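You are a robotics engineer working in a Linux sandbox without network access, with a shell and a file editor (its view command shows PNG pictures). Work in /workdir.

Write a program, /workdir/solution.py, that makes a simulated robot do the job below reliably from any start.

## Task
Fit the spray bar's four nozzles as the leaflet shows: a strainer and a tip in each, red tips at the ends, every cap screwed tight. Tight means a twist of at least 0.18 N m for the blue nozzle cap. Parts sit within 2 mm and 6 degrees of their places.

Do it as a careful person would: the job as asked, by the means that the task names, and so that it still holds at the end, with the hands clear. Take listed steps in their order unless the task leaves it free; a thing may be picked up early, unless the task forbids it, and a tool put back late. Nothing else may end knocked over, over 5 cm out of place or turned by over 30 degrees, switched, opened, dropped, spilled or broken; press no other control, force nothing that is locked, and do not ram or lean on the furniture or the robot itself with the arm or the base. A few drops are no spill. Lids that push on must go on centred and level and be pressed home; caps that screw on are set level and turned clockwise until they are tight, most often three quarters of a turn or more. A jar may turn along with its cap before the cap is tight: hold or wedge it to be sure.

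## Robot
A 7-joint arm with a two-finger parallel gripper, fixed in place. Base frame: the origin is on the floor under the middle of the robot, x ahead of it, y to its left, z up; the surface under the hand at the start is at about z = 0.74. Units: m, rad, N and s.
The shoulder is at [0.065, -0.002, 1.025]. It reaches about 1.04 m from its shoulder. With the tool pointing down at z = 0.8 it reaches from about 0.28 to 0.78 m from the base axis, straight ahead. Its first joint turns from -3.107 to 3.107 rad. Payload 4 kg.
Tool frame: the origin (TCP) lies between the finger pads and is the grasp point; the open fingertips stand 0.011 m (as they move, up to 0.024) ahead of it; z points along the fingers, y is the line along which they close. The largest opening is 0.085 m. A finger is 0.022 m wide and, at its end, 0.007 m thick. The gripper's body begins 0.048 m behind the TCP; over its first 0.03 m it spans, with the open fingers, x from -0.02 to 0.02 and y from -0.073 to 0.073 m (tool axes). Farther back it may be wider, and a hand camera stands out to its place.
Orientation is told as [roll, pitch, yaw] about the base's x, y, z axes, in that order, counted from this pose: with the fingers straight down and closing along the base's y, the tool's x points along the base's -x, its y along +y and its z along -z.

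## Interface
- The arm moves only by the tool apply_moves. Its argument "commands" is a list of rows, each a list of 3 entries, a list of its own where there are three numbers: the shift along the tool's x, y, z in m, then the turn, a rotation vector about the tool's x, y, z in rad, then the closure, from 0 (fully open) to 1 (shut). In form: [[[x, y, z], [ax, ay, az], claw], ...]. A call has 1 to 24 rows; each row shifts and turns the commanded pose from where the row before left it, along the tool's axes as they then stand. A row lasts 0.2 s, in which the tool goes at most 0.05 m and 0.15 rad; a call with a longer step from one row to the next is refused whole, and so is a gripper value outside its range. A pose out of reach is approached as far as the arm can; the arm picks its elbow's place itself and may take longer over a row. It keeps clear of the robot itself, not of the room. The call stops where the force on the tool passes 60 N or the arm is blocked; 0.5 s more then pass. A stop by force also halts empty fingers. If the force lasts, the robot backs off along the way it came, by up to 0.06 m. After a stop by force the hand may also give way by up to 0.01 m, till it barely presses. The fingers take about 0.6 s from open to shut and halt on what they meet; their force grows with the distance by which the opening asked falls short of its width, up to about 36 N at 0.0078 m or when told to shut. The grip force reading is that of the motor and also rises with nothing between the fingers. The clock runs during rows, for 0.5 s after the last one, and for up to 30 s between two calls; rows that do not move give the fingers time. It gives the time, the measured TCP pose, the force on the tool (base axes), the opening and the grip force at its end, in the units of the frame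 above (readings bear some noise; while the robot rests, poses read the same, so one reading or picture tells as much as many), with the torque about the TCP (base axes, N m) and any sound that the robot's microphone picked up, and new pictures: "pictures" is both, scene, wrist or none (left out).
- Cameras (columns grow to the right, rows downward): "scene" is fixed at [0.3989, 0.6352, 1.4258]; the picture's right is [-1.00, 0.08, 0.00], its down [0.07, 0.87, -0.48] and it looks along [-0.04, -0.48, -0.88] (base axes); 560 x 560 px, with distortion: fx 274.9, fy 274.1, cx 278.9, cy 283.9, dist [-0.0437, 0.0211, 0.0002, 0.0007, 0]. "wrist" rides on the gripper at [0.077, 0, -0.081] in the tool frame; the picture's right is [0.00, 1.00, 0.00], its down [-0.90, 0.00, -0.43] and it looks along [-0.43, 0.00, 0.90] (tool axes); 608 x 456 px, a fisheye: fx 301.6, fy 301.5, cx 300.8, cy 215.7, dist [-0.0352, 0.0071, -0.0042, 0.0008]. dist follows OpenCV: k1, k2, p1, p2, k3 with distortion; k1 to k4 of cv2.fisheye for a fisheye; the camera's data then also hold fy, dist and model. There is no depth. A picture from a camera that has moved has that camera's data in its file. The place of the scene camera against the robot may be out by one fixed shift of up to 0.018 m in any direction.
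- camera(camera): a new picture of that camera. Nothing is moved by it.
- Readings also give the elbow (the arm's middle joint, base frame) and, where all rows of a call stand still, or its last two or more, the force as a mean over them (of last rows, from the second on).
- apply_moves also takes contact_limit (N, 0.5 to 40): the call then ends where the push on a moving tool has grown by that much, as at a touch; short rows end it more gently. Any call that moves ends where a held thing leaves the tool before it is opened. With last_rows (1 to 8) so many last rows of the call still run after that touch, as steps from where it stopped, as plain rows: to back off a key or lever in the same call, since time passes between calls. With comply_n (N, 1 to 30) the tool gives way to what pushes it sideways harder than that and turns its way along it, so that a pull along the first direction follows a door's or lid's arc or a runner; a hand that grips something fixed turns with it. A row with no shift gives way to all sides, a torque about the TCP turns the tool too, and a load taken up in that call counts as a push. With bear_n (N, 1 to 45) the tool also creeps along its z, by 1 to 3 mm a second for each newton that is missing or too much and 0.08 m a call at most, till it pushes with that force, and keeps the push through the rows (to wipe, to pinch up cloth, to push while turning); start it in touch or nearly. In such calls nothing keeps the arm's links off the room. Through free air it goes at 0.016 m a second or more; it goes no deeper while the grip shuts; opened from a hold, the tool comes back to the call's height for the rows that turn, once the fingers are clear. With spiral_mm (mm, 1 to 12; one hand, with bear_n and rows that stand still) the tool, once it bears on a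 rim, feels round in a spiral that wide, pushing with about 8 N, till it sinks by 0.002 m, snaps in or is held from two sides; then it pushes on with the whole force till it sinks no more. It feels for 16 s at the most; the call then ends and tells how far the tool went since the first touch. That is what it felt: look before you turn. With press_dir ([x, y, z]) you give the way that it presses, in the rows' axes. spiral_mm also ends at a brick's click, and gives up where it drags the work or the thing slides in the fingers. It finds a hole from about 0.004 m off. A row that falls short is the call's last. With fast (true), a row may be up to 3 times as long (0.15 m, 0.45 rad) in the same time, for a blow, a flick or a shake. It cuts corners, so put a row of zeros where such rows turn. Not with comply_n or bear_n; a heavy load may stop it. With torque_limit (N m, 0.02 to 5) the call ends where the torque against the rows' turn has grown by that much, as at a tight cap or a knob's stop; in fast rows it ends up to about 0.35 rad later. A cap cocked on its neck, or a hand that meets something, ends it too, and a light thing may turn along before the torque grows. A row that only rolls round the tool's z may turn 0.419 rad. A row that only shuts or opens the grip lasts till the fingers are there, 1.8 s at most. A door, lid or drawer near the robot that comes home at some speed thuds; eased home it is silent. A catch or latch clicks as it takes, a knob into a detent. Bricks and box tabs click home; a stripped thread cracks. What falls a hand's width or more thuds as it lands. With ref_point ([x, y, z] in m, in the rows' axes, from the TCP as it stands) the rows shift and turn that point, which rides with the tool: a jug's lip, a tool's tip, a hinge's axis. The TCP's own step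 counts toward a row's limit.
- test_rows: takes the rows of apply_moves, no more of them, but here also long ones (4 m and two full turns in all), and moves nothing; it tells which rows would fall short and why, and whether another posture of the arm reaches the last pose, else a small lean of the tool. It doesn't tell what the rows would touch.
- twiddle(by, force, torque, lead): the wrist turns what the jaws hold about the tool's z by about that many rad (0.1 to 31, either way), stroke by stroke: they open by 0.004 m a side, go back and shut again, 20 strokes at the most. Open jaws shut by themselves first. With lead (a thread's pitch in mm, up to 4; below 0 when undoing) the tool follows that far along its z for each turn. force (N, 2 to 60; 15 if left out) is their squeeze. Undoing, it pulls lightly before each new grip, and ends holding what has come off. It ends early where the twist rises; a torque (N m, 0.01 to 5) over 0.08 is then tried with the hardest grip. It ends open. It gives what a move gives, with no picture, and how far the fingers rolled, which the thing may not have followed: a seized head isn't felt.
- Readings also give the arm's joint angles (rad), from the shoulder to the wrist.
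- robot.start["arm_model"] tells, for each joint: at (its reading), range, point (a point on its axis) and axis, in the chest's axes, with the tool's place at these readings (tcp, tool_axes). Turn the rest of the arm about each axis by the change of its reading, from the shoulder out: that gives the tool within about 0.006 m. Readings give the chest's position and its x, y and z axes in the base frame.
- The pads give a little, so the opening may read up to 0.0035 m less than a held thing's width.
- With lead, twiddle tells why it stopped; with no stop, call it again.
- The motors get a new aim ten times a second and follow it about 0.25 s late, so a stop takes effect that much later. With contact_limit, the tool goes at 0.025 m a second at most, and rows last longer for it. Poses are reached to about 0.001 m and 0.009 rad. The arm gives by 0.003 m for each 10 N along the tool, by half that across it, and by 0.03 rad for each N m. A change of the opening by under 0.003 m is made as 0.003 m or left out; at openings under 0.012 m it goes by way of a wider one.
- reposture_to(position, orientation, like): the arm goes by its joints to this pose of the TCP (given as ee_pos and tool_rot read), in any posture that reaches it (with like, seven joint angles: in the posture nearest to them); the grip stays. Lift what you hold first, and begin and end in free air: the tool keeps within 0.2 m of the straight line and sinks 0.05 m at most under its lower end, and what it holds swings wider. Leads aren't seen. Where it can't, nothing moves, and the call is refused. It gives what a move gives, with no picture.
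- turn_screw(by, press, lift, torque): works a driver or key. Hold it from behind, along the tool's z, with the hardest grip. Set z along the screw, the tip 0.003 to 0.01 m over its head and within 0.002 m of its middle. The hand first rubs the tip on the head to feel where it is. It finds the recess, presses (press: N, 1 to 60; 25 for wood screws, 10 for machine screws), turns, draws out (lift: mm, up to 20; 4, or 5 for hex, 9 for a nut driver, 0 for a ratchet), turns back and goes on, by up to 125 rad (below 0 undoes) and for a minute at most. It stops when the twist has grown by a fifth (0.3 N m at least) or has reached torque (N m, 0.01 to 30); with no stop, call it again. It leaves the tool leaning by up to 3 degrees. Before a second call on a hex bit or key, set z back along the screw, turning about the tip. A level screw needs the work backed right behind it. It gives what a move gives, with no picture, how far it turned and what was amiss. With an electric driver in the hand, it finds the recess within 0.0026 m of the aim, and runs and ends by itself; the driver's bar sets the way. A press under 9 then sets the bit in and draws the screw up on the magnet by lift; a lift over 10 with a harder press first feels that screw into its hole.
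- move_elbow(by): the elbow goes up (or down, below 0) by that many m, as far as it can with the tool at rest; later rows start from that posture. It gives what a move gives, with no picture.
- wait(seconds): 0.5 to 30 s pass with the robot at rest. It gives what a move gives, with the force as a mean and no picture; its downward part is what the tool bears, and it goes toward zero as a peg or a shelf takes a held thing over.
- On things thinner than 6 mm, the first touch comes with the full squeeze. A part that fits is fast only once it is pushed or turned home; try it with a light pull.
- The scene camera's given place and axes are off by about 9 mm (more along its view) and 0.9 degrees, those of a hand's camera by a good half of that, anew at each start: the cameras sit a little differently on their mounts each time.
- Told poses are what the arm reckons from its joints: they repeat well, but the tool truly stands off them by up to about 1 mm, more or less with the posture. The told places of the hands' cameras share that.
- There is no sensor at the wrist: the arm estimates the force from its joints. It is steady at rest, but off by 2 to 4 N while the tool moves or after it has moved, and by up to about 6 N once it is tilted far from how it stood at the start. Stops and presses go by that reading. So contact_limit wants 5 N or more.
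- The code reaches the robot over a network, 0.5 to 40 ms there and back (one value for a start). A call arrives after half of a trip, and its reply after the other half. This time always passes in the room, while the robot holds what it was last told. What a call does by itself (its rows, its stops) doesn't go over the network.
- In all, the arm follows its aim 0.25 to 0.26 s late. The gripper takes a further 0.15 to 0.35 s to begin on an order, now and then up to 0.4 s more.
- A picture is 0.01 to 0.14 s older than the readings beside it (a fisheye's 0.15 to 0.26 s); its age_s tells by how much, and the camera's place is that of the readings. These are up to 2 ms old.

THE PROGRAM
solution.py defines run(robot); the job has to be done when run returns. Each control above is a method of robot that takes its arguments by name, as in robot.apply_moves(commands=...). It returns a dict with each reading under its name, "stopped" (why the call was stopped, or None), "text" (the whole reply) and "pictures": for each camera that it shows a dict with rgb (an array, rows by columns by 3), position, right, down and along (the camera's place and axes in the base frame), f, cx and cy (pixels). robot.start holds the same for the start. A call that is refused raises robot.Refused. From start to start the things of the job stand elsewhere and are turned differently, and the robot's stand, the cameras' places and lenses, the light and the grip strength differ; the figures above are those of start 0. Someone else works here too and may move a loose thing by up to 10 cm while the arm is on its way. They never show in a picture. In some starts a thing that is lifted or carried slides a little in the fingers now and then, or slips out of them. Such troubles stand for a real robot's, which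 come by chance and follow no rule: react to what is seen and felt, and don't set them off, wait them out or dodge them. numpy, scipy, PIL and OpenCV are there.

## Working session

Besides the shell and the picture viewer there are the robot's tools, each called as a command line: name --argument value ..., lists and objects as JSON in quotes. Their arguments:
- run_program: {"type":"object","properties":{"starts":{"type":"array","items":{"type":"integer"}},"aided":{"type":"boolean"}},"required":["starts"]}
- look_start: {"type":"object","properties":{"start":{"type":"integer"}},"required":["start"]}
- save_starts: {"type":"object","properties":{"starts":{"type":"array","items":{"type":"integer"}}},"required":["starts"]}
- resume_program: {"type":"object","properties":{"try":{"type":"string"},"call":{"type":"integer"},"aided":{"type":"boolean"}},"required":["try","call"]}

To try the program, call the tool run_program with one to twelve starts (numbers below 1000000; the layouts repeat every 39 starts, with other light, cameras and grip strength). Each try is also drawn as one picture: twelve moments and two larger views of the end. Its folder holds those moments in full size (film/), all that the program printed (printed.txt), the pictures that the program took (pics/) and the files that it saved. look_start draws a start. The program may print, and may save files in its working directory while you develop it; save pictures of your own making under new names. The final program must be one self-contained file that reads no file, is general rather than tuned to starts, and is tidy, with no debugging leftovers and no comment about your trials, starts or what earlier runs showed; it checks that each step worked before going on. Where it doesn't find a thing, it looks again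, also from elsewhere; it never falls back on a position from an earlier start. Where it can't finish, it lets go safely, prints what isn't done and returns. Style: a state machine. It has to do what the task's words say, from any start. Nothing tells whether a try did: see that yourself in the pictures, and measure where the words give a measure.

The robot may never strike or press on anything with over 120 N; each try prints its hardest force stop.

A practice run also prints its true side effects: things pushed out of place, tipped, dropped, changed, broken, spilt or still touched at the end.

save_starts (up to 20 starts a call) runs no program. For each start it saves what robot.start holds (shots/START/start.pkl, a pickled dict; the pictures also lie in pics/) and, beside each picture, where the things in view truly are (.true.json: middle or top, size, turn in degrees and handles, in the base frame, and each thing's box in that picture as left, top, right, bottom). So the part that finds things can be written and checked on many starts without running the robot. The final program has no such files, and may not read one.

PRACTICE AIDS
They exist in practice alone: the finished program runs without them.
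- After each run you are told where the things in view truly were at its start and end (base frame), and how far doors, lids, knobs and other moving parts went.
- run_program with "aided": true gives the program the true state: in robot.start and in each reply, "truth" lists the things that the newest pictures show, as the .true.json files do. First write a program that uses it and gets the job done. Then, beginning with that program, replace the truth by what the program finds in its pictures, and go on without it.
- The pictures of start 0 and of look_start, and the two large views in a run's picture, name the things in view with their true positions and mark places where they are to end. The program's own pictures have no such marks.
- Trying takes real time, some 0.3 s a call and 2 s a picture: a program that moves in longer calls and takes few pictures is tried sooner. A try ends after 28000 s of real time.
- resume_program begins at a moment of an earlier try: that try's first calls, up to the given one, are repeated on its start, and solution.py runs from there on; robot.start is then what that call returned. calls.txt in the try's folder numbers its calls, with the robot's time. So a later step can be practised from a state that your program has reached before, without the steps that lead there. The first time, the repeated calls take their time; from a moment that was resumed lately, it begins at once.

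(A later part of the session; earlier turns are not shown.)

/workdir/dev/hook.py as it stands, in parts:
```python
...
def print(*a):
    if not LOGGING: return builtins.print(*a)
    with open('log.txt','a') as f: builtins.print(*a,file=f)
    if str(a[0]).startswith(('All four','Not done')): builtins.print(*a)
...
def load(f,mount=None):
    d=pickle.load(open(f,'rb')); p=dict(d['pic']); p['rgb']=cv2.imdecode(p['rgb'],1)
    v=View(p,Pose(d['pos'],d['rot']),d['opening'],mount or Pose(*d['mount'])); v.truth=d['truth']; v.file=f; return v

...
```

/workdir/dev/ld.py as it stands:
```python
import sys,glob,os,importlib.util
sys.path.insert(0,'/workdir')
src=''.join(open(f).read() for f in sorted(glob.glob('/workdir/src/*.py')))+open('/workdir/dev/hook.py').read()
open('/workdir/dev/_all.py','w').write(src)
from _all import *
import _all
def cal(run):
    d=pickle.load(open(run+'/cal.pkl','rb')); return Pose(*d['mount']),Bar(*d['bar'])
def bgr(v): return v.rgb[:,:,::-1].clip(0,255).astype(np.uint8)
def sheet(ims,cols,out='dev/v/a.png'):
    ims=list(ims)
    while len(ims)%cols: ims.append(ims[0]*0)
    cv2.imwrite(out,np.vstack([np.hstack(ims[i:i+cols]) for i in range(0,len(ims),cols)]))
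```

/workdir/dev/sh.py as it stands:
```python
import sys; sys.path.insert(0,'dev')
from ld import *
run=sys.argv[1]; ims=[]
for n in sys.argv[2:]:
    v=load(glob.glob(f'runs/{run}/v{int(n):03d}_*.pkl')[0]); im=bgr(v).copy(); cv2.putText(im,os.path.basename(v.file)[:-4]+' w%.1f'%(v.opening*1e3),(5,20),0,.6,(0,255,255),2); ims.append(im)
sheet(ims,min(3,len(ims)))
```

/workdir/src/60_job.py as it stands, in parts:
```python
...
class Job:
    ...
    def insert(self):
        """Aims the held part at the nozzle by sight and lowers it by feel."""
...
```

run_program --starts '[9,24,36,0,4,14,17,38,6,7,8,10]' --aided true

```text
start 9: the program ran to its end; ended at 1412 s after 601 calls; force stops 0; side effects: none; picture: runs/014_start9/film.png
truly, at the start (base frame, m): grey spray bar middle [0.501, 0.386, 0.786], turned -46.0 degrees; nozzle strainer middle [0.22, 0.57, 0.761], turned -99.0 degrees; red spray tip middle [0.277, 0.378, 0.757], turned 119.0 degrees; nozzle strainer middle [0.336, 0.666, 0.761], turned 63.0 degrees; yellow spray tip middle [0.373, 0.202, 0.75], turned 121.0 degrees; nozzle strainer middle [0.332, 0.464, 0.761], turned 135.0 degrees; yellow spray tip middle [0.499, 0.216, 0.757], turned 171.0 degrees; nozzle strainer middle [0.323, 0.557, 0.761], turned -46.0 degrees; red spray tip middle [0.355, 0.312, 0.757], turned 144.0 degrees; blue nozzle cap middle [0.612, 0.163, 0.755], turned -46.0 degrees; blue nozzle cap middle [0.679, 0.061, 0.753], turned -159.0 degrees; blue nozzle cap middle [0.674, 0.234, 0.755], turned 75.0 degrees; blue nozzle cap middle [0.709, 0.164, 0.755], turned -46.0 degrees; spray bar kit board middle [0.46, 0.349, 0.749], turned -46.0 degrees
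truly, at the end (base frame, m): grey spray bar middle [0.501, 0.387, 0.786], turned -46.0 degrees; red spray tip middle [0.407, 0.484, 0.835], turned 109.0 degrees; yellow spray tip middle [0.531, 0.356, 0.835], turned -56.0 degrees; yellow spray tip middle [0.469, 0.421, 0.835], turned -119.0 degrees; red spray tip middle [0.593, 0.29, 0.835], turned 125.0 degrees; blue nozzle cap middle [0.407, 0.485, 0.826], turned -21.0 degrees; blue nozzle cap middle [0.469, 0.42, 0.826], turned 15.0 degrees; blue nozzle cap middle [0.594, 0.29, 0.826], turned 108.0 degrees; blue nozzle cap middle [0.531, 0.355, 0.826], turned -43.0 degrees; spray bar kit board middle [0.46, 0.349, 0.749], turned -46.0 degrees; spray bar leaflet middle [0.7, 0.564, 0.873], turned -58.0 degrees
All four nozzles are fitted and their caps are tight.

start 24: the program ran to its end; ended at 1288 s after 522 calls; force stops 0; side effects: none; picture: runs/014_start24/film.png
truly, at the start (base frame, m): grey spray bar middle [0.416, 0.338, 0.786], turned -43.0 degrees; nozzle strainer middle [0.127, 0.524, 0.761], turned -96.0 degrees; red spray tip middle [0.218, 0.198, 0.748], turned -22.0 degrees; nozzle strainer middle [0.189, 0.537, 0.761], turned -43.0 degrees; yellow spray tip middle [0.355, 0.231, 0.759], turned -43.0 degrees; nozzle strainer middle [0.159, 0.44, 0.761], turned 105.0 degrees; yellow spray tip middle [0.401, 0.154, 0.757], turned 27.0 degrees; nozzle strainer middle [0.261, 0.496, 0.761], turned 37.0 degrees; red spray tip middle [0.292, 0.214, 0.757], turned -40.0 degrees; blue nozzle cap middle [0.605, 0.122, 0.755], turned 3.0 degrees; blue nozzle cap middle [0.569, 0.055, 0.755], turned -41.0 degrees; blue nozzle cap middle [0.675, 0.223, 0.755], turned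 19.0 degrees; blue nozzle cap middle [0.666, 0.134, 0.755], turned 47.0 degrees; spray bar kit board middle [0.378, 0.299, 0.749], turned -43.0 degrees
truly, at the end (base frame, m): grey spray bar middle [0.416, 0.338, 0.786], turned -43.0 degrees; red spray tip middle [0.513, 0.246, 0.835], turned -79.0 degrees; yellow spray tip middle [0.383, 0.37, 0.835], turned -13.0 degrees; yellow spray tip middle [0.448, 0.308, 0.835], turned -11.0 degrees; red spray tip middle [0.317, 0.431, 0.835], turned -18.0 degrees; blue nozzle cap middle [0.382, 0.37, 0.826], turned 22.0 degrees; blue nozzle cap middle [0.317, 0.431, 0.826], turned 2.0 degrees; blue nozzle cap middle [0.448, 0.308, 0.826], turned 34.0 degrees; blue nozzle cap middle [0.514, 0.246, 0.826], turned 51.0 degrees; spray bar kit board middle [0.378, 0.299, 0.749], turned -43.0 degrees; spray bar leaflet middle [0.587, 0.496, 0.873], turned -45.0 degrees
All four nozzles are fitted and their caps are tight.

start 36: the program ran to its end; ended at 1370 s after 557 calls; force stops 0; side effects: none; picture: runs/014_start36/film.png
truly, at the start (base frame, m): grey spray bar middle [0.383, 0.508, 0.786], turned -45.0 degrees; nozzle strainer middle [0.087, 0.687, 0.761], turned 28.0 degrees; red spray tip middle [0.2, 0.506, 0.754], turned 28.0 degrees; nozzle strainer middle [0.189, 0.744, 0.761], turned 70.0 degrees; yellow spray tip middle [0.28, 0.386, 0.754], turned 135.0 degrees; nozzle strainer middle [0.114, 0.636, 0.761], turned -107.0 degrees; yellow spray tip middle [0.304, 0.314, 0.757], turned -82.0 degrees; nozzle strainer middle [0.201, 0.675, 0.761], turned -45.0 degrees; red spray tip middle [0.247, 0.434, 0.757], turned 45.0 degrees; blue nozzle cap middle [0.496, 0.264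, 0.755], turned -177.0 degrees; blue nozzle cap middle [0.611, 0.225, 0.753], turned -26.0 degrees; blue nozzle cap middle [0.587, 0.35, 0.755], turned 54.0 degrees; blue nozzle cap middle [0.654, 0.367, 0.755], turned 132.0 degrees
truly, at the end (base frame, m): grey spray bar middle [0.383, 0.509, 0.786], turned -45.0 degrees; red spray tip middle [0.476, 0.413, 0.835], turned -178.0 degrees; yellow spray tip middle [0.413, 0.478, 0.835], turned 154.0 degrees; yellow spray tip middle [0.349, 0.542, 0.835], turned -71.0 degrees; red spray tip middle [0.286, 0.605, 0.835], turned 101.0 degrees; blue nozzle cap middle [0.477, 0.414, 0.826], turned -169.0 degrees; blue nozzle cap middle [0.35, 0.541, 0.826], turned -149.0 degrees; blue nozzle cap middle [0.413, 0.478, 0.826], turned 63.0 degrees; blue nozzle cap middle [0.286, 0.605, 0.826], turned 158.0 degrees; spray bar kit board middle [0.343, 0.47, 0.749], turned -45.0 degrees; spray bar leaflet middle [0.571, 0.685, 0.873], turned -39.0 degrees
All four nozzles are fitted and their caps are tight.

start 0: the program ran to its end; ended at 1157 s after 466 calls; force stops 0; side effects: none; picture: runs/014_start0/film.png
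truly, at the start (base frame, m): grey spray bar middle [0.541, 0.291, 0.786], turned -46.0 degrees; nozzle strainer middle [0.276, 0.454, 0.761], turned -46.0 degrees; red spray tip middle [0.319, 0.288, 0.757], turned -35.0 degrees; nozzle strainer middle [0.295, 0.511, 0.761], turned -83.0 degrees; yellow spray tip middle [0.396, 0.12, 0.751], turned -167.0 degrees; nozzle strainer middle [0.313, 0.345, 0.761], turned -83.0 degrees; yellow spray tip middle [0.459, 0.092, 0.757], turned 16.0 degrees; nozzle strainer middle [0.361, 0.46, 0.761], turned -46.0 degrees; red spray tip middle [0.393, 0.155, 0.757], turned -37.0 degrees; blue nozzle cap middle [0.671, 0.08, 0.755], turned 72.0 degrees; blue nozzle cap middle [0.7, 0.021, 0.755], turned -46.0 degrees; blue nozzle cap middle [0.714, 0.147, 0.755], turned -13.0 degrees; blue nozzle cap middle [0.813, 0.119, 0.755], turned 43.0 degrees; spray bar kit board middle [0.501, 0.254, 0.749], turned -46.0 degrees
truly, at the end (base frame, m): grey spray bar middle [0.541, 0.291, 0.786], turned -46.0 degrees; red spray tip middle [0.445, 0.389, 0.835], turned -38.0 degrees; yellow spray tip middle [0.571, 0.26, 0.835], turned 175.0 degrees; yellow spray tip middle [0.508, 0.324, 0.835], turned 34.0 degrees; red spray tip middle [0.635, 0.197, 0.835], turned -34.0 degrees; blue nozzle cap middle [0.445, 0.389, 0.826], turned 134.0 degrees; blue nozzle cap middle [0.634, 0.196, 0.826], turned -37.0 degrees; blue nozzle cap middle [0.508, 0.325, 0.826], turned 28.0 degrees; blue nozzle cap middle [0.571, 0.26, 0.826], turned 32.0 degrees; spray bar kit board middle [0.501, 0.254, 0.749], turned -46.0 degrees; spray bar leaflet middle [0.703, 0.45, 0.873], turned -43.0 degrees
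All four nozzles are fitted and their caps are tight.

start 4: the program ran to its end; ended at 1152 s after 460 calls; force stops 0; side effects: none; picture: runs/014_start4/film.png
truly, at the start (base frame, m): grey spray bar middle [0.489, 0.331, 0.786], turned -45.0 degrees; nozzle strainer middle [0.213, 0.569, 0.755], turned 51.0 degrees; red spray tip middle [0.281, 0.329, 0.757], turned 20.0 degrees; yellow spray tip middle [0.368, 0.143, 0.751], turned 101.0 degrees; yellow spray tip middle [0.428, 0.176, 0.757], turned 53.0 degrees; nozzle strainer middle [0.329, 0.472, 0.761], turned -48.0 degrees; red spray tip middle [0.311, 0.228, 0.757], turned -92.0 degrees; blue nozzle cap middle [0.568, 0.104, 0.755], turned 133.0 degrees; blue nozzle cap middle [0.71, 0.043, 0.753], turned -26.0 degrees; blue nozzle cap middle [0.701, 0.239, 0.755], turned -79.0 degrees; blue nozzle cap middle [0.742, 0.177, 0.755], turned -10.0 degrees
truly, at the end (base frame, m): grey spray bar middle [0.489, 0.331, 0.786], turned -45.0 degrees; red spray tip middle [0.392, 0.428, 0.835], turned 23.0 degrees; yellow spray tip middle [0.52, 0.301, 0.835], turned 86.0 degrees; yellow spray tip middle [0.456, 0.365, 0.835], turned 48.0 degrees; red spray tip middle [0.583, 0.236, 0.835], turned -76.0 degrees; blue nozzle cap middle [0.392, 0.428, 0.826], turned 159.0 degrees; blue nozzle cap middle [0.456, 0.364, 0.826], turned 155.0 degrees; blue nozzle cap middle [0.583, 0.237, 0.826], turned -87.0 degrees; blue nozzle cap middle [0.52, 0.301, 0.826], turned -4.0 degrees; spray bar kit board middle [0.449, 0.294, 0.749], turned -45.0 degrees; spray bar leaflet middle [0.636, 0.531, 0.873], turned -45.0 degrees
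All four nozzles are fitted and their caps are tight.

start 14: the program ran to its end; ended at 1111 s after 442 calls; force stops 0; side effects: none; picture: runs/014_start14/film.png
truly, at the start (base frame, m): grey spray bar middle [0.56, 0.261, 0.786], turned -45.0 degrees; nozzle strainer middle [0.281, 0.469, 0.761], turned -42.0 degrees; red spray tip middle [0.388, 0.271, 0.757], turned -57.0 degrees; nozzle strainer middle [0.34, 0.496, 0.761], turned 11.0 degrees; yellow spray tip middle [0.413, 0.124, 0.757], turned -65.0 degrees; nozzle strainer middle [0.332, 0.382, 0.761], turned -45.0 degrees; yellow spray tip middle [0.534, 0.045, 0.757], turned -173.0 degrees; nozzle strainer middle [0.378, 0.428, 0.761], turned -45.0 degrees; red spray tip middle [0.349, 0.171, 0.751], turned -154.0 degrees; blue nozzle cap middle [0.634, 0.057, 0.755], turned 131.0 degrees; blue nozzle cap middle [0.771, -0.037, 0.753], turned 177.0 degrees; blue nozzle cap middle [0.725, 0.088, 0.755], turned -45.0 degrees; blue nozzle cap middle [0.808, 0.132, 0.755], turned 92.0 degrees; spray bar kit board middle [0.52, 0.223, 0.749], turned -45.0 degrees
truly, at the end (base frame, m): grey spray bar middle [0.562, 0.262, 0.786], turned -45.0 degrees; red spray tip middle [0.656, 0.167, 0.835], turned 2.0 degrees; yellow spray tip middle [0.528, 0.294, 0.835], turned -27.0 degrees; yellow spray tip middle [0.592, 0.231, 0.835], turned -147.0 degrees; red spray tip middle [0.466, 0.358, 0.835], turned -152.0 degrees; blue nozzle cap middle [0.465, 0.358, 0.826], turned 162.0 degrees; blue nozzle cap middle [0.529, 0.294, 0.826], turned -25.0 degrees; blue nozzle cap middle [0.656, 0.167, 0.826], turned 19.0 degrees; blue nozzle cap middle [0.592, 0.231, 0.826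], turned 88.0 degrees; spray bar kit board middle [0.52, 0.223, 0.749], turned -45.0 degrees; spray bar leaflet middle [0.678, 0.477, 0.873], turned -47.0 degrees
All four nozzles are fitted and their caps are tight.

start 17: the program ran to its end; ended at 1374 s after 544 calls; force stops 0; side effects: none; picture: runs/014_start17/film.png
truly, at the start (base frame, m): grey spray bar middle [0.534, 0.366, 0.786], turned -45.0 degrees; nozzle strainer middle [0.242, 0.55, 0.761], turned -116.0 degrees; red spray tip middle [0.374, 0.279, 0.757], turned 12.0 degrees; nozzle strainer middle [0.248, 0.601, 0.748], turned -129.0 degrees; yellow spray tip middle [0.447, 0.184, 0.757], turned -134.0 degrees; nozzle strainer middle [0.362, 0.423, 0.761], turned 100.0 degrees; yellow spray tip middle [0.48, 0.152, 0.757], turned 14.0 degrees; nozzle strainer middle [0.374, 0.512, 0.761], turned -50.0 degrees; red spray tip middle [0.423, 0.229, 0.757], turned -161.0 degrees; blue nozzle cap middle [0.605, 0.167, 0.755], turned -36.0 degrees; blue nozzle cap middle [0.745, 0.073, 0.754], turned 45.0 degrees; blue nozzle cap middle [0.772, 0.201, 0.755], turned 18.0 degrees; blue nozzle cap middle [0.73, 0.123, 0.755], turned 45.0 degrees
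truly, at the end (base frame, m): grey spray bar middle [0.534, 0.366, 0.786], turned -45.0 degrees; red spray tip middle [0.438, 0.463, 0.835], turned 29.0 degrees; yellow spray tip middle [0.502, 0.399, 0.835], turned -110.0 degrees; yellow spray tip middle [0.565, 0.335, 0.835], turned 56.0 degrees; red spray tip middle [0.627, 0.27, 0.835], turned -168.0 degrees; blue nozzle cap middle [0.438, 0.463, 0.826], turned -13.0 degrees; blue nozzle cap middle [0.502, 0.399, 0.826], turned -76.0 degrees; blue nozzle cap middle [0.565, 0.335, 0.826], turned 25.0 degrees; blue nozzle cap middle [0.628, 0.271, 0.826], turned 42.0 degrees; spray bar kit board middle [0.494, 0.328, 0.749], turned -45.0 degrees; spray bar leaflet middle [0.655, 0.554, 0.873], turned -43.0 degrees
All four nozzles are fitted and their caps are tight.

start 38: the program ran to its end; ended at 1611 s after 681 calls; force stops 0; side effects: none; picture: runs/014_start38/film.png
truly, at the start (base frame, m): grey spray bar middle [0.47, 0.29, 0.786], turned -45.0 degrees; nozzle strainer middle [0.188, 0.472, 0.761], turned -13.0 degrees; red spray tip middle [0.296, 0.226, 0.757], turned 1.0 degrees; nozzle strainer middle [0.283, 0.556, 0.761], turned -20.0 degrees; yellow spray tip middle [0.376, 0.165, 0.754], turned 127.0 degrees; nozzle strainer middle [0.277, 0.369, 0.761], turned 172.0 degrees; yellow spray tip middle [0.47, 0.114, 0.757], turned -149.0 degrees; nozzle strainer middle [0.29, 0.42, 0.761], turned 112.0 degrees; red spray tip middle [0.256, 0.165, 0.748], turned -55.0 degrees; blue nozzle cap middle [0.605, 0.024, 0.755], turned 99.0 degrees; blue nozzle cap middle [0.662, -0.017, 0.754], turned -32.0 degrees; blue nozzle cap middle [0.666, 0.149, 0.755], turned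 -95.0 degrees; blue nozzle cap middle [0.746, 0.133, 0.755], turned -112.0 degrees
truly, at the end (base frame, m): grey spray bar middle [0.471, 0.291, 0.786], turned -45.0 degrees; red spray tip middle [0.375, 0.388, 0.835], turned 17.0 degrees; yellow spray tip middle [0.501, 0.26, 0.835], turned 144.0 degrees; yellow spray tip middle [0.437, 0.324, 0.835], turned -67.0 degrees; red spray tip middle [0.565, 0.196, 0.835], turned 154.0 degrees; blue nozzle cap middle [0.564, 0.196, 0.826], turned 72.0 degrees; blue nozzle cap middle [0.375, 0.388, 0.826], turned 150.0 degrees; blue nozzle cap middle [0.501, 0.26, 0.826], turned -79.0 degrees; blue nozzle cap middle [0.438, 0.324, 0.826], turned -108.0 degrees; spray bar kit board middle [0.43, 0.253, 0.749], turned -45.0 degrees; spray bar leaflet middle [0.627, 0.468, 0.873], turned -51.0 degrees
All four nozzles are fitted and their caps are tight.

start 6: the program ran to its end; ended at 1074 s after 435 calls; force stops 0; side effects: none; picture: runs/014_start6/film.png
truly, at the start (base frame, m): grey spray bar middle [0.453, 0.296, 0.786], turned -45.0 degrees; nozzle strainer middle [0.182, 0.42, 0.761], turned -167.0 degrees; red spray tip middle [0.227, 0.255, 0.757], turned -152.0 degrees; nozzle strainer middle [0.215, 0.549, 0.761], turned 124.0 degrees; yellow spray tip middle [0.365, 0.125, 0.757], turned -20.0 degrees; nozzle strainer middle [0.261, 0.359, 0.761], turned -51.0 degrees; yellow spray tip middle [0.373, 0.074, 0.751], turned 121.0 degrees; nozzle strainer middle [0.282, 0.438, 0.761], turned -67.0 degrees; red spray tip middle [0.33, 0.163, 0.757], turned -120.0 degrees; blue nozzle cap middle [0.58, 0.087, 0.755], turned 164.0 degrees; blue nozzle cap middle [0.616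, 0.028, 0.755], turned -45.0 degrees; blue nozzle cap middle [0.668, 0.14, 0.755], turned 103.0 degrees; blue nozzle cap middle [0.732, 0.093, 0.755], turned 16.0 degrees; spray bar kit board middle [0.414, 0.258, 0.749], turned -45.0 degrees
truly, at the end (base frame, m): grey spray bar middle [0.453, 0.296, 0.786], turned -45.0 degrees; red spray tip middle [0.357, 0.393, 0.835], turned -149.0 degrees; yellow spray tip middle [0.421, 0.33, 0.835], turned 3.0 degrees; yellow spray tip middle [0.485, 0.266, 0.835], turned 134.0 degrees; red spray tip middle [0.548, 0.202, 0.835], turned -129.0 degrees; blue nozzle cap middle [0.357, 0.393, 0.826], turned 159.0 degrees; blue nozzle cap middle [0.548, 0.202, 0.826], turned -35.0 degrees; blue nozzle cap middle [0.421, 0.329, 0.826], turned 119.0 degrees; blue nozzle cap middle [0.484, 0.265, 0.826], turned 37.0 degrees; spray bar kit board middle [0.414, 0.258, 0.749], turned -45.0 degrees; spray bar leaflet middle [0.581, 0.539, 0.873], turned -38.0 degrees
All four nozzles are fitted and their caps are tight.

start 7: the program ran to its end; ended at 675 s after 420 calls; force stops 0; side effects: spray tip2 on the floor; picture: runs/014_start7/film.png
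truly, at the start (base frame, m): grey spray bar middle [0.404, 0.407, 0.786], turned -46.0 degrees; nozzle strainer middle [0.125, 0.589, 0.761], turned -7.0 degrees; red spray tip middle [0.221, 0.412, 0.757], turned -10.0 degrees; nozzle strainer middle [0.198, 0.656, 0.761], turned -39.0 degrees; yellow spray tip middle [0.328, 0.277, 0.757], turned -2.0 degrees; nozzle strainer middle [0.179, 0.532, 0.761], turned -46.0 degrees; yellow spray tip middle [0.357, 0.229, 0.754], turned -169.0 degrees; nozzle strainer middle [0.258, 0.57, 0.761], turned 19.0 degrees; red spray tip middle [0.219, 0.339, 0.757], turned -148.0 degrees; blue nozzle cap middle [0.555, 0.157, 0.755], turned -133.0 degrees; blue nozzle cap middle [0.589, 0.109, 0.755], turned 32.0 degrees; blue nozzle cap middle [0.625, 0.311, 0.755], turned 33.0 degrees; blue nozzle cap middle [0.62, 0.163, 0.755], turned -145.0 degrees; spray bar kit board middle [0.363, 0.37, 0.749], turned -46.0 degrees
truly, at the end (base frame, m): grey spray bar middle [0.404, 0.407, 0.786], turned -46.0 degrees; nozzle strainer middle [0.372, 0.441, 0.814], turned -31.0 degrees; red spray tip middle [0.221, 0.412, 0.757], turned -10.0 degrees; nozzle strainer middle [0.433, 0.376, 0.814], turned -77.0 degrees; yellow spray tip middle [0.372, 0.441, 0.835], turned 3.0 degrees; nozzle strainer middle [0.309, 0.505, 0.814], turned -67.0 degrees; nozzle strainer middle [0.497, 0.312, 0.814], turned -132.0 degrees; red spray tip middle [0.309, 0.506, 0.835], turned -149.0 degrees; blue nozzle cap middle [0.555, 0.157, 0.755], turned -133.0 degrees; blue nozzle cap middle [0.589, 0.109, 0.755], turned 32.0 degrees; blue nozzle cap middle [0.625, 0.311, 0.755], turned 33.0 degrees; blue nozzle cap middle [0.62, 0.163, 0.755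], turned -145.0 degrees; beige work t-shirt middle [0.133, 0.962, 0.781], its own corners (two of the hem, then the upper outer ends) [[0.006, 0.897, 0.742], [0.12, 0.975, 0.741], [0.127, 0.847, 0.743], [0.028, 0.969, 0.741]], the middle of its top edge [0.238, 1.055, 0.749], 13% lying open
Not done: yellow tip on nozzle 3, red tip on nozzle 4, cap on nozzle 1, cap on nozzle 2, cap on nozzle 3, cap on nozzle 4

start 8: the program ran to its end; ended at 1202 s after 498 calls; force stops 0; side effects: none; picture: runs/014_start8/film.png
truly, at the start (base frame, m): grey spray bar middle [0.418, 0.402, 0.786], turned -45.0 degrees; nozzle strainer middle [0.106, 0.535, 0.761], turned 83.0 degrees; red spray tip middle [0.2, 0.336, 0.757], turned 174.0 degrees; nozzle strainer middle [0.112, 0.625, 0.748], turned -135.0 degrees; yellow spray tip middle [0.296, 0.221, 0.751], turned -121.0 degrees; nozzle strainer middle [0.23, 0.46, 0.761], turned 63.0 degrees; yellow spray tip middle [0.394, 0.202, 0.757], turned 71.0 degrees; nozzle strainer middle [0.237, 0.569, 0.761], turned -45.0 degrees; red spray tip middle [0.305, 0.285, 0.757], turned 66.0 degrees; blue nozzle cap middle [0.503, 0.199, 0.755], turned 57.0 degrees; blue nozzle cap middle [0.588, 0.151, 0.755], turned -100.0 degrees; blue nozzle cap middle [0.619, 0.279, 0.755], turned 31.0 degrees; blue nozzle cap middle [0.689, 0.237, 0.755], turned 148.0 degrees; spray bar kit board middle [0.378, 0.364, 0.749], turned -45.0 degrees; spray bar leaflet middle [0.581, 0.578, 0.873], turned -42.0 degrees
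truly, at the end (base frame, m): grey spray bar middle [0.419, 0.402, 0.786], turned -45.0 degrees; red spray tip middle [0.513, 0.308, 0.835], turned 144.0 degrees; yellow spray tip middle [0.386, 0.436, 0.835], turned -103.0 degrees; yellow spray tip middle [0.45, 0.372, 0.835], turned 83.0 degrees; red spray tip middle [0.323, 0.499, 0.835], turned 76.0 degrees; blue nozzle cap middle [0.449, 0.371, 0.826], turned 72.0 degrees; blue nozzle cap middle [0.322, 0.499, 0.826], turned -67.0 degrees; blue nozzle cap middle [0.513, 0.308, 0.826], turned 24.0 degrees; blue nozzle cap middle [0.386, 0.435, 0.826], turned 170.0 degrees; spray bar kit board middle [0.378, 0.364, 0.749], turned -45.0 degrees; spray bar leaflet middle [0.581, 0.578, 0.873], turned -42.0 degrees
All four nozzles are fitted and their caps are tight.

start 10: the program ran to its end; ended at 809 s after 490 calls; force stops 0; side effects: none; picture: runs/014_start10/film.png
truly, at the start (base frame, m): grey spray bar middle [0.496, 0.327, 0.786], turned -47.0 degrees; nozzle strainer middle [0.216, 0.523, 0.761], turned -73.0 degrees; red spray tip middle [0.263, 0.379, 0.757], turned -8.0 degrees; nozzle strainer middle [0.214, 0.631, 0.755], turned -162.0 degrees; yellow spray tip middle [0.379, 0.213, 0.757], turned -176.0 degrees; nozzle strainer middle [0.274, 0.457, 0.761], turned -47.0 degrees; yellow spray tip middle [0.463, 0.221, 0.757], turned 21.0 degrees; nozzle strainer middle [0.321, 0.502, 0.761], turned -47.0 degrees; red spray tip middle [0.34, 0.341, 0.757], turned -149.0 degrees; blue nozzle cap middle [0.603, 0.101, 0.755], turned -47.0 degrees; blue nozzle cap middle [0.647, 0.053, 0.755], turned -47.0 degrees; blue nozzle cap middle [0.654, 0.149, 0.755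], turned -47.0 degrees; blue nozzle cap middle [0.75, 0.185, 0.755], turned 78.0 degrees; spray bar kit board middle [0.455, 0.291, 0.749], turned -47.0 degrees; spray bar leaflet middle [0.581, 0.597, 0.873], turned -38.0 degrees
truly, at the end (base frame, m): grey spray bar middle [0.496, 0.327, 0.786], turned -47.0 degrees; red spray tip middle [0.288, 0.375, 0.754], turned 1.0 degrees; nozzle strainer middle [0.587, 0.229, 0.814], turned 157.0 degrees; yellow spray tip middle [0.464, 0.361, 0.835], turned -168.0 degrees; yellow spray tip middle [0.526, 0.296, 0.835], turned 66.0 degrees; red spray tip middle [0.404, 0.427, 0.835], turned 152.0 degrees; blue nozzle cap middle [0.603, 0.101, 0.755], turned -47.0 degrees; blue nozzle cap middle [0.647, 0.053, 0.755], turned -47.0 degrees; blue nozzle cap middle [0.654, 0.149, 0.755], turned -47.0 degrees; blue nozzle cap middle [0.75, 0.185, 0.755], turned 78.0 degrees; spray bar kit board middle [0.455, 0.291, 0.749], turned -47.0 degrees; spray bar leaflet middle [0.581, 0.597, 0.873], turned -38.0 degrees
Not done: red tip on nozzle 4, cap on nozzle 1, cap on nozzle 2, cap on nozzle 3, cap on nozzle 4
```

```bash
cd /workdir; echo "### 7"; awk '/yellow tip2/{f=1} f' runs/014_start7/log.txt | grep -v "^   elbow" | head -40 | cut -c1-210; echo "### 10"; awk '/red tip3/{f=1} f' runs/014_start10/log.txt | grep -v "^   elbow" | head -60 | cut -c1-210
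```

```text
### 7
== 454s c277 v58 yellow tip2 search
== 454s c277 v58 yellow tip2 inspect
   measured yellow tip foot [362.99 238.32 757.64] tilt 107.0 az -127 sc 0.87 [true-est [ 0.57 -0.49 -0.28] T107]
   grasp twist 12 lean 0 h 6.9 shift 0.0 spare 10 room 11.5 w 19.7 ASKEW land yellow tip foot [440.7  198.88 757.86] tilt 107.0 az -59 sc 0.87
== 464s c283 v60 yellow tip2 pick
   hover yellow tip foot [362.99 238.05 757.68] tilt 107.3 az -127 sc 0.94 [true-est [ 0.59 -0.27 -0.26] T107] [-0.03 -0.23 -0.02]
   gripped yellow tip foot [ 6.5  -1.13 16.1 ] tilt 72.5 az 172 sc 0.94 0.0192 44.0
== 479s c292 v61 yellow tip2 set_down
Setback: the arm was stopped: stopped in row 11: the held thing left the tool; the commanded pose is now the measured one
== 483s c294 v61 yellow tip2 recover
== 486s c297 v61 yellow tip2 search
   UNWIND [0.686, 0.159, -1.124, 2.068, 0.321, 0.78, -0.508] [ 30.1 361.7 975.8] [ 30.69 361.62 977.83]
Setback: no yellow tip is to be seen that the hand can take
== 552s c339 v72 yellow tip2 recover
== 554s c342 v72 yellow tip2 search
Setback: no yellow tip is to be seen that the hand can take
== 613s c379 v83 yellow tip2 recover
== 615s c382 v83 yellow tip2 search
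Setback: no yellow tip is to be seen that the hand can take
Not done: yellow tip on nozzle 3, red tip on nozzle 4, cap on nozzle 1, cap on nozzle 2, cap on nozzle 3, cap on nozzle 4
### 10
== 397s c253 v58 red tip3 search
== 397s c253 v58 red tip3 inspect
   measured red tip foot [193.84 423.98 755.73] tilt 0.0 az -0 sc 0.93 [true-est [  0.16   1.02 -10.23] T180]
   grasp twist -5 lean 0 h 17.0 shift 0.0 spare 14 room 25.0 w 11.8  land None
== 406s c259 v60 red tip3 pick
   hover red tip foot [194.06 424.38 755.73] tilt 0.0 az 90 sc 0.65 [true-est [ -0.06   0.62 -10.23] T180] [0.21 0.4  0.  ]
   gripped red tip foot [ 0.19 -0.55 37.28] tilt 179.9 az -90 sc 0.65 0.0 26.5
Setback: the fingers did not close on the red tip as meant
== 422s c269 v61 red tip3 recover
== 425s c272 v61 red tip3 search
== 425s c272 v61 red tip3 inspect
   measured red tip foot [194.12 424.15 755.99] tilt 0.0 az -0 sc 0.84 [true-est [ -0.12   0.85 -10.49] T180]
   grasp twist 25 lean 0 h 17.0 shift 0.0 spare 14 room 25.0 w 11.8  land None
== 432s c278 v63 red tip3 pick
   hover red tip foot [194.08 424.44 755.99] tilt 0.0 az 5 sc 0.67 [true-est [ -0.08   0.56 -10.49] T180] [-0.04  0.29 -0.  ]
   gripped red tip foot [-0.05  0.05 37.21] tilt 179.8 az -146 sc 0.67 0.0 26.4
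Setback: the fingers did not close on the red tip as meant
== 446s c287 v64 red tip3 recover
== 449s c290 v64 red tip3 search
== 449s c290 v64 red tip3 inspect
   measured red tip foot [194.12 423.85 755.65] tilt 0.0 az -0 sc 0.90 [true-est [ -0.12   1.15 -10.15] T180]
   grasp twist -35 lean 0 h 17.0 shift 0.0 spare 14 room 25.0 w 11.8  land None
== 456s c296 v66 red tip3 pick
   hover red tip foot [193.88 424.17 755.65] tilt 0.0 az 170 sc 0.70 [true-est [  0.12   0.83 -10.15] T180] [-0.24  0.32  0.  ]
   gripped red tip foot [ 0.05  0.07 37.35] tilt 180.0 az -140 sc 0.70 0.0 23.1
Setback: the fingers did not close on the red tip as meant
== 472s c306 v67 red tip3 recover
== 475s c309 v67 red tip3 search
== 475s c309 v67 red tip3 inspect
   measured red tip foot [194.   423.96 755.32] tilt 0.0 az -0 sc 0.92 [true-est [ 0.    1.04 -9.82] T180]
   grasp twist 55 lean 0 h 17.0 shift 0.0 spare 14 room 25.0 w 11.8  land None
== 483s c315 v69 red tip3 pick
   hover red tip foot [194.07 423.97 755.32] tilt 0.0 az -85 sc 0.66 [true-est [-0.07  1.03 -9.82] T180] [ 0.07  0.01 -0.  ]
   gripped red tip foot [ 0.04  0.53 37.78] tilt 179.9 az -90 sc 0.66 0.0 26.4
Setback: the fingers did not close on the red tip as meant
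== 497s c324 v70 red tip3 recover
== 501s c327 v70 red tip3 search
== 501s c327 v70 red tip3 inspect
   measured red tip foot [193.77 423.99 755.57] tilt 0.0 az -0 sc 0.91 [true-est [  0.23   1.01 -10.07] T180]
   grasp twist -65 lean 0 h 17.0 shift 0.0 spare 14 room 25.0 w 11.8  land None
== 509s c333 v72 red tip3 pick
   hover red tip foot [194.05 423.83 755.57] tilt 0.0 az 155 sc 0.68 [true-est [ -0.05   1.17 -10.07] T180] [ 0.29 -0.15 -0.  ]
   gripped red tip foot [-0.22 -0.33 37.43] tilt 179.9 az -0 sc 0.68 0.0 23.6
Setback: the fingers did not close on the red tip as meant
== 524s c342 v73 red tip3 recover
== 527s c345 v73 red tip3 search
== 527s c345 v73 red tip3 inspect
   measured red tip foot [194.07 423.88 755.64] tilt 0.0 az -0 sc 0.93 [true-est [ -0.07   1.12 -10.14] T180]
   grasp twist 85 lean 0 h 17.0 shift 0.0 spare 14 room 25.0 w 11.8  land None
== 536s c351 v75 red tip3 pick
   hover red tip foot [194.26 423.78 755.64] tilt 0.0 az -106 sc 0.68 [true-est [ -0.26   1.22 -10.14] T180] [ 0.19 -0.1   0.  ]
   gripped red tip foot [ 0.05 -1.06 37.36] tilt 179.9 az 90 sc 0.68 0.0 22.5
Setback: the fingers did not close on the red tip as meant
== 554s c362 v76 red tip3 recover
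== 558s c365 v76 red tip3 search
== 558s c365 v76 red tip3 inspect
   measured red tip foot [166.56 424.56 758.81] tilt 107.0 az 12 sc 0.88 [true-est [-0.34  0.23 -1.45] T108]
   grasp twist -37 lean 15 h 6.9 shift 6.5 spare 10 room 6.3 w 19.5 ASKEW land red tip foot [546.31 115.82 758.54] tilt 107.0 az 85 sc 0.88
== 566s c371 v78 red tip3 pick
   hover red tip foot [166.53 424.75 758.9 ] tilt 107.7 az 12 sc 0.89 [true-est [-0.26  0.06 -1.4 ] T108] [-0.08  0.17 -0.05]
```

```bash
cd /workdir && for f in runs/014_start*/log.txt; do echo "$f: $(grep -E "Setback|anew|UNWIND|SOUND|ASKEW|spiralled" $f | cut -c1-60 | sed 's/Setback: //; s/the arm was stopped: stopped in row [0-9]*: //' | cut -c1-34 | sort | uniq -c | tr -s ' ' | tr '\n' ';')"; done
```

```text
runs/014_start0/log.txt:  1 spiralled [-0.2 0.3 -4.13] s; 1 spiralled [-0.52 -0.23 -4.62] N; 1 the strainer is not where it was;
runs/014_start10/log.txt:  1 grasp twist -22 lean 0 h 11.5 s; 1 grasp twist -37 lean 15 h 6.9 s; 1 grasp twist 118 lean 15 h 6.9 s; 1 grasp twist 66 lean 15 h 6.9 sh; 1 grasp twist 8 lean 15 h 6.9 shi; 1 spiralled [ 0.05 -0.77 -2.26] s; 6 the fingers did not close on the r; 1 the held thi; 1 the red tip is not where it was;
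runs/014_start14/log.txt:  1 spiralled [ 0.2 0.39 -4.38] s; 1 spiralled [ 0.47 0.31 -4.81] s;
runs/014_start17/log.txt:  1 grasp twist 67 lean 0 h 27.9 sh; 1 spiralled [-0.24 -0.14 -4.06] s; 1 spiralled [-0.52 -0.09 -3.71] s; 1 the strainer is not where it was;
runs/014_start24/log.txt:  1 grasp twist -62 lean 0 h 6.9 sh; 1 grasp twist 3 lean -15 h 6.9 sh; 1 grasp twist 93 lean 0 h 6.9 shi; 1 spiralled [ -0.13 -0.13 -25.49; 1 spiralled [ 0.27 0.11 -4.31] N; 1 spiralled [-0.49 -0.49 -4.15] s;
runs/014_start36/log.txt:  1 grasp twist -9 lean 0 h 6.9 shi; 1 spiralled [ 0.81 0.88 -4.22] s; 1 spiralled [-0.51 -1.06 -7.23] s; 1 spiralled [-0.64 -2.19 -6.03] N; 1 The cap has slid in the fingers an; 1 the cap is not where it was;
runs/014_start38/log.txt:  1 grasp twist -72 lean 0 h 6.9 sh; 1 grasp twist 12 lean -15 h 6.9 s; 1 grasp twist 36 lean 0 h 6.9 shi; 1 spiralled [ 0.17 0.5 -4.96] N; 1 spiralled [ 1.35 0.39 -5.28] N; 1 The strainer has slid in the finge; 1 the cap is not where it was; 1 the held thi;
runs/014_start4/log.txt:  1 spiralled [-0.29 0.18 -4.41] s; 1 spiralled [-0.56 -0.75 -3.98] s;
runs/014_start6/log.txt:  1 spiralled [-0.27 -0.38 -4.63] N;
runs/014_start7/log.txt:  1 UNWIND [0.686, 0.159, -1.124, 2; 1 grasp twist 12 lean 0 h 6.9 shi; 1 grasp twist 22 lean 0 h 27.9 sh; 3 no yellow tip is to be seen that t; 1 the held th; 1 the strainer is not where it was;
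runs/014_start8/log.txt:  1 grasp twist 55 lean 0 h 27.9 sh; 1 grasp twist 72 lean 0 h 27.9 sh; 1 spiralled [ 0.01 -0.68 -4.02] s;
runs/014_start9/log.txt:  1 grasp twist -29 lean 0 h 27.9 s; 1 grasp twist 17 lean 0 h 6.9 shi; 1 spiralled [ 1.36 0.81 -5.62] s; 1 spiralled [ 1.46 -1.22 -4.37] s; 2 the held thi; 1 the strainer is not where it was;
```

```bash
cd /workdir && python - <<'E'
import sys,re; sys.path.insert(0,'dev')
from ld import *
import collections
# history of the last red tip in start 10
last=None
for f in sorted(glob.glob('runs/014_start10/v*.pkl')):
    d=pickle.load(open(f,'rb')); t=d['truth']; t=t['things'] if isinstance(t,dict) else t or []
    r=[(tuple(np.round(x['centre'],3)),x.get('tilt')) for x in t if x['name'].startswith('red') and x['centre'][2]<.8 and x['centre'][0]<.33 or x['name'].startswith('red') and x['centre'][1]<.2]
    if r and r!=last: print(os.path.basename(f),d['clock'],[(list(map(float,a)),b) for a,b in r]); last=r
c=collections.Counter()
for run in sorted(glob.glob('runs/01[134]_start*')):
    seen={}
    for f in sorted(glob.glob(run+'/v*.pkl'))[:13]:
        d=pickle.load(open(f,'rb')); t=d['truth']; t=t['things'] if isinstance(t,dict) else t or []
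        for x in t:
            if x['name'].split()[-1] in('tip','cap','strainer'): seen[(x['name'].split()[-1],round(x['centre'][0],2),round(x['centre'][1],2))]=x.get('tilt')
    for k,v in seen.items(): c[(k[0],int(round(v/5)*5))]+=1
print(sorted(c.items()))
E
awk '/566s c371/{f=1} f' runs/014_start10/log.txt | grep -E "measured|grasp|Setback|landed" | cut -c1-200; python dev/sh.py 014_start10 59 60 61;  cp dev/v/a.png dev/v/b.png;  python dev/sh.py 014_start7 59 61 62
```

```text
v001_find_bar.pkl 0.0 [([0.263, 0.379, 0.757], 0)]
v040_pick.pkl 267.8 [([0.194, 0.425, 0.757], 180)]
v077_inspect.pkl 564.1 [([0.177, 0.427, 0.754], 108)]
v080_inspect.pkl 606.5 [([0.56, 0.128, 0.754], 108)]
v083_inspect.pkl 650.7 [([0.677, 0.082, 0.757], 41)]
v093_inspect.pkl 775.0 [([0.268, 0.375, 0.754], 107)]
[(('cap', 0), 96), (('cap', 15), 10), (('cap', 20), 2), (('strainer', 0), 103), (('strainer', 85), 5), (('tip', 0), 88), (('tip', 40), 2), (('tip', 105), 16), (('tip', 110), 2)]
   landed [-0.85  0.83  0.66] stopped in row 13: the force on the tool changed b
   measured red tip foot [561.71 117.21 758.53] tilt 107.0 az 103 sc 0.90 [true-est [ 0.84  0.09 -1.17] T108]
   grasp twist 91 lean -5 h 17.0 shift 6.5 spare 14 room 11.0 w 11.8  land red tip foot [667.38  89.28 750.37] tilt 50.0 az 78 sc 0.90
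   landed [ 0.53 -0.08  0.2 ] stopped in row 13: the force on the tool changed b
   measured red tip foot [669.3   86.12 748.61] tilt 42.0 az -31 sc 0.95 [true-est [ 1.12 -0.14 -0.15] T41]
   grasp twist 8 lean 15 h 6.9 shift 6.5 spare 10 room 6.4 w 23.5 ASKEW land red tip foot [336.22 374.45 749.03] tilt 42.0 az 93 sc 0.95
   landed [0.53 0.21 0.22] None
   measured red tip foot [339.07 371.54 749.53] tilt 42.0 az -15 sc 0.92 [true-est [ 0.49  0.43 -1.08] T41]
   grasp twist 118 lean 15 h 6.9 shift 6.5 spare 10 room 7.3 w 19.4 ASKEW land red tip foot [290.43 384.29 749.03] tilt 42.0 az -38 sc 0.92
Setback: the arm was stopped: stopped in row 5: the held thing left the tool; the commanded pose is now the measured one
   measured red tip foot [397.69 285.4  758.39] tilt 107.0 az 117 sc 0.90 [true-est [ 1.32 -0.19 -1.02] T107]
   grasp twist -22 lean 0 h 11.5 shift 6.5 spare 5 room 1.2 w 24.4 ASKEW land red tip foot [287.3  385.17 758.54] tilt 107.0 az -115 sc 0.90
   landed [-0.18 -0.4   8.68] stopped in row 8: the force on the tool changed by
   measured red tip foot [262.96 384.43 758.9 ] tilt 107.0 az -64 sc 0.87 [true-est [ 0.28  0.48 -1.53] T107]
   grasp twist 66 lean 15 h 6.9 shift 0.0 spare 10 room 25.0 w 19.6 ASKEW land red tip foot [279.53 381.86 758.54] tilt 107.0 az -42 sc 0.87
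   landed [ 0.53 -0.17  0.15] stopped in row 12: the force on the tool changed b
```

```bash
cd /workdir && python -c "
import cv2,numpy as np
cv2.imwrite('dev/v/a.png',np.vstack([cv2.imread('dev/v/b.png'),cv2.imread('dev/v/a.png')]))"; sed -n 292,297p runs/014_start7/calls.txt
```

```text
292 478.8 s apply_moves
293 480.5 s apply_moves
294 483.2 s apply_moves
295 483.9 s apply_moves
296 485.4 s apply_moves
297 486.1 s apply_moves
```

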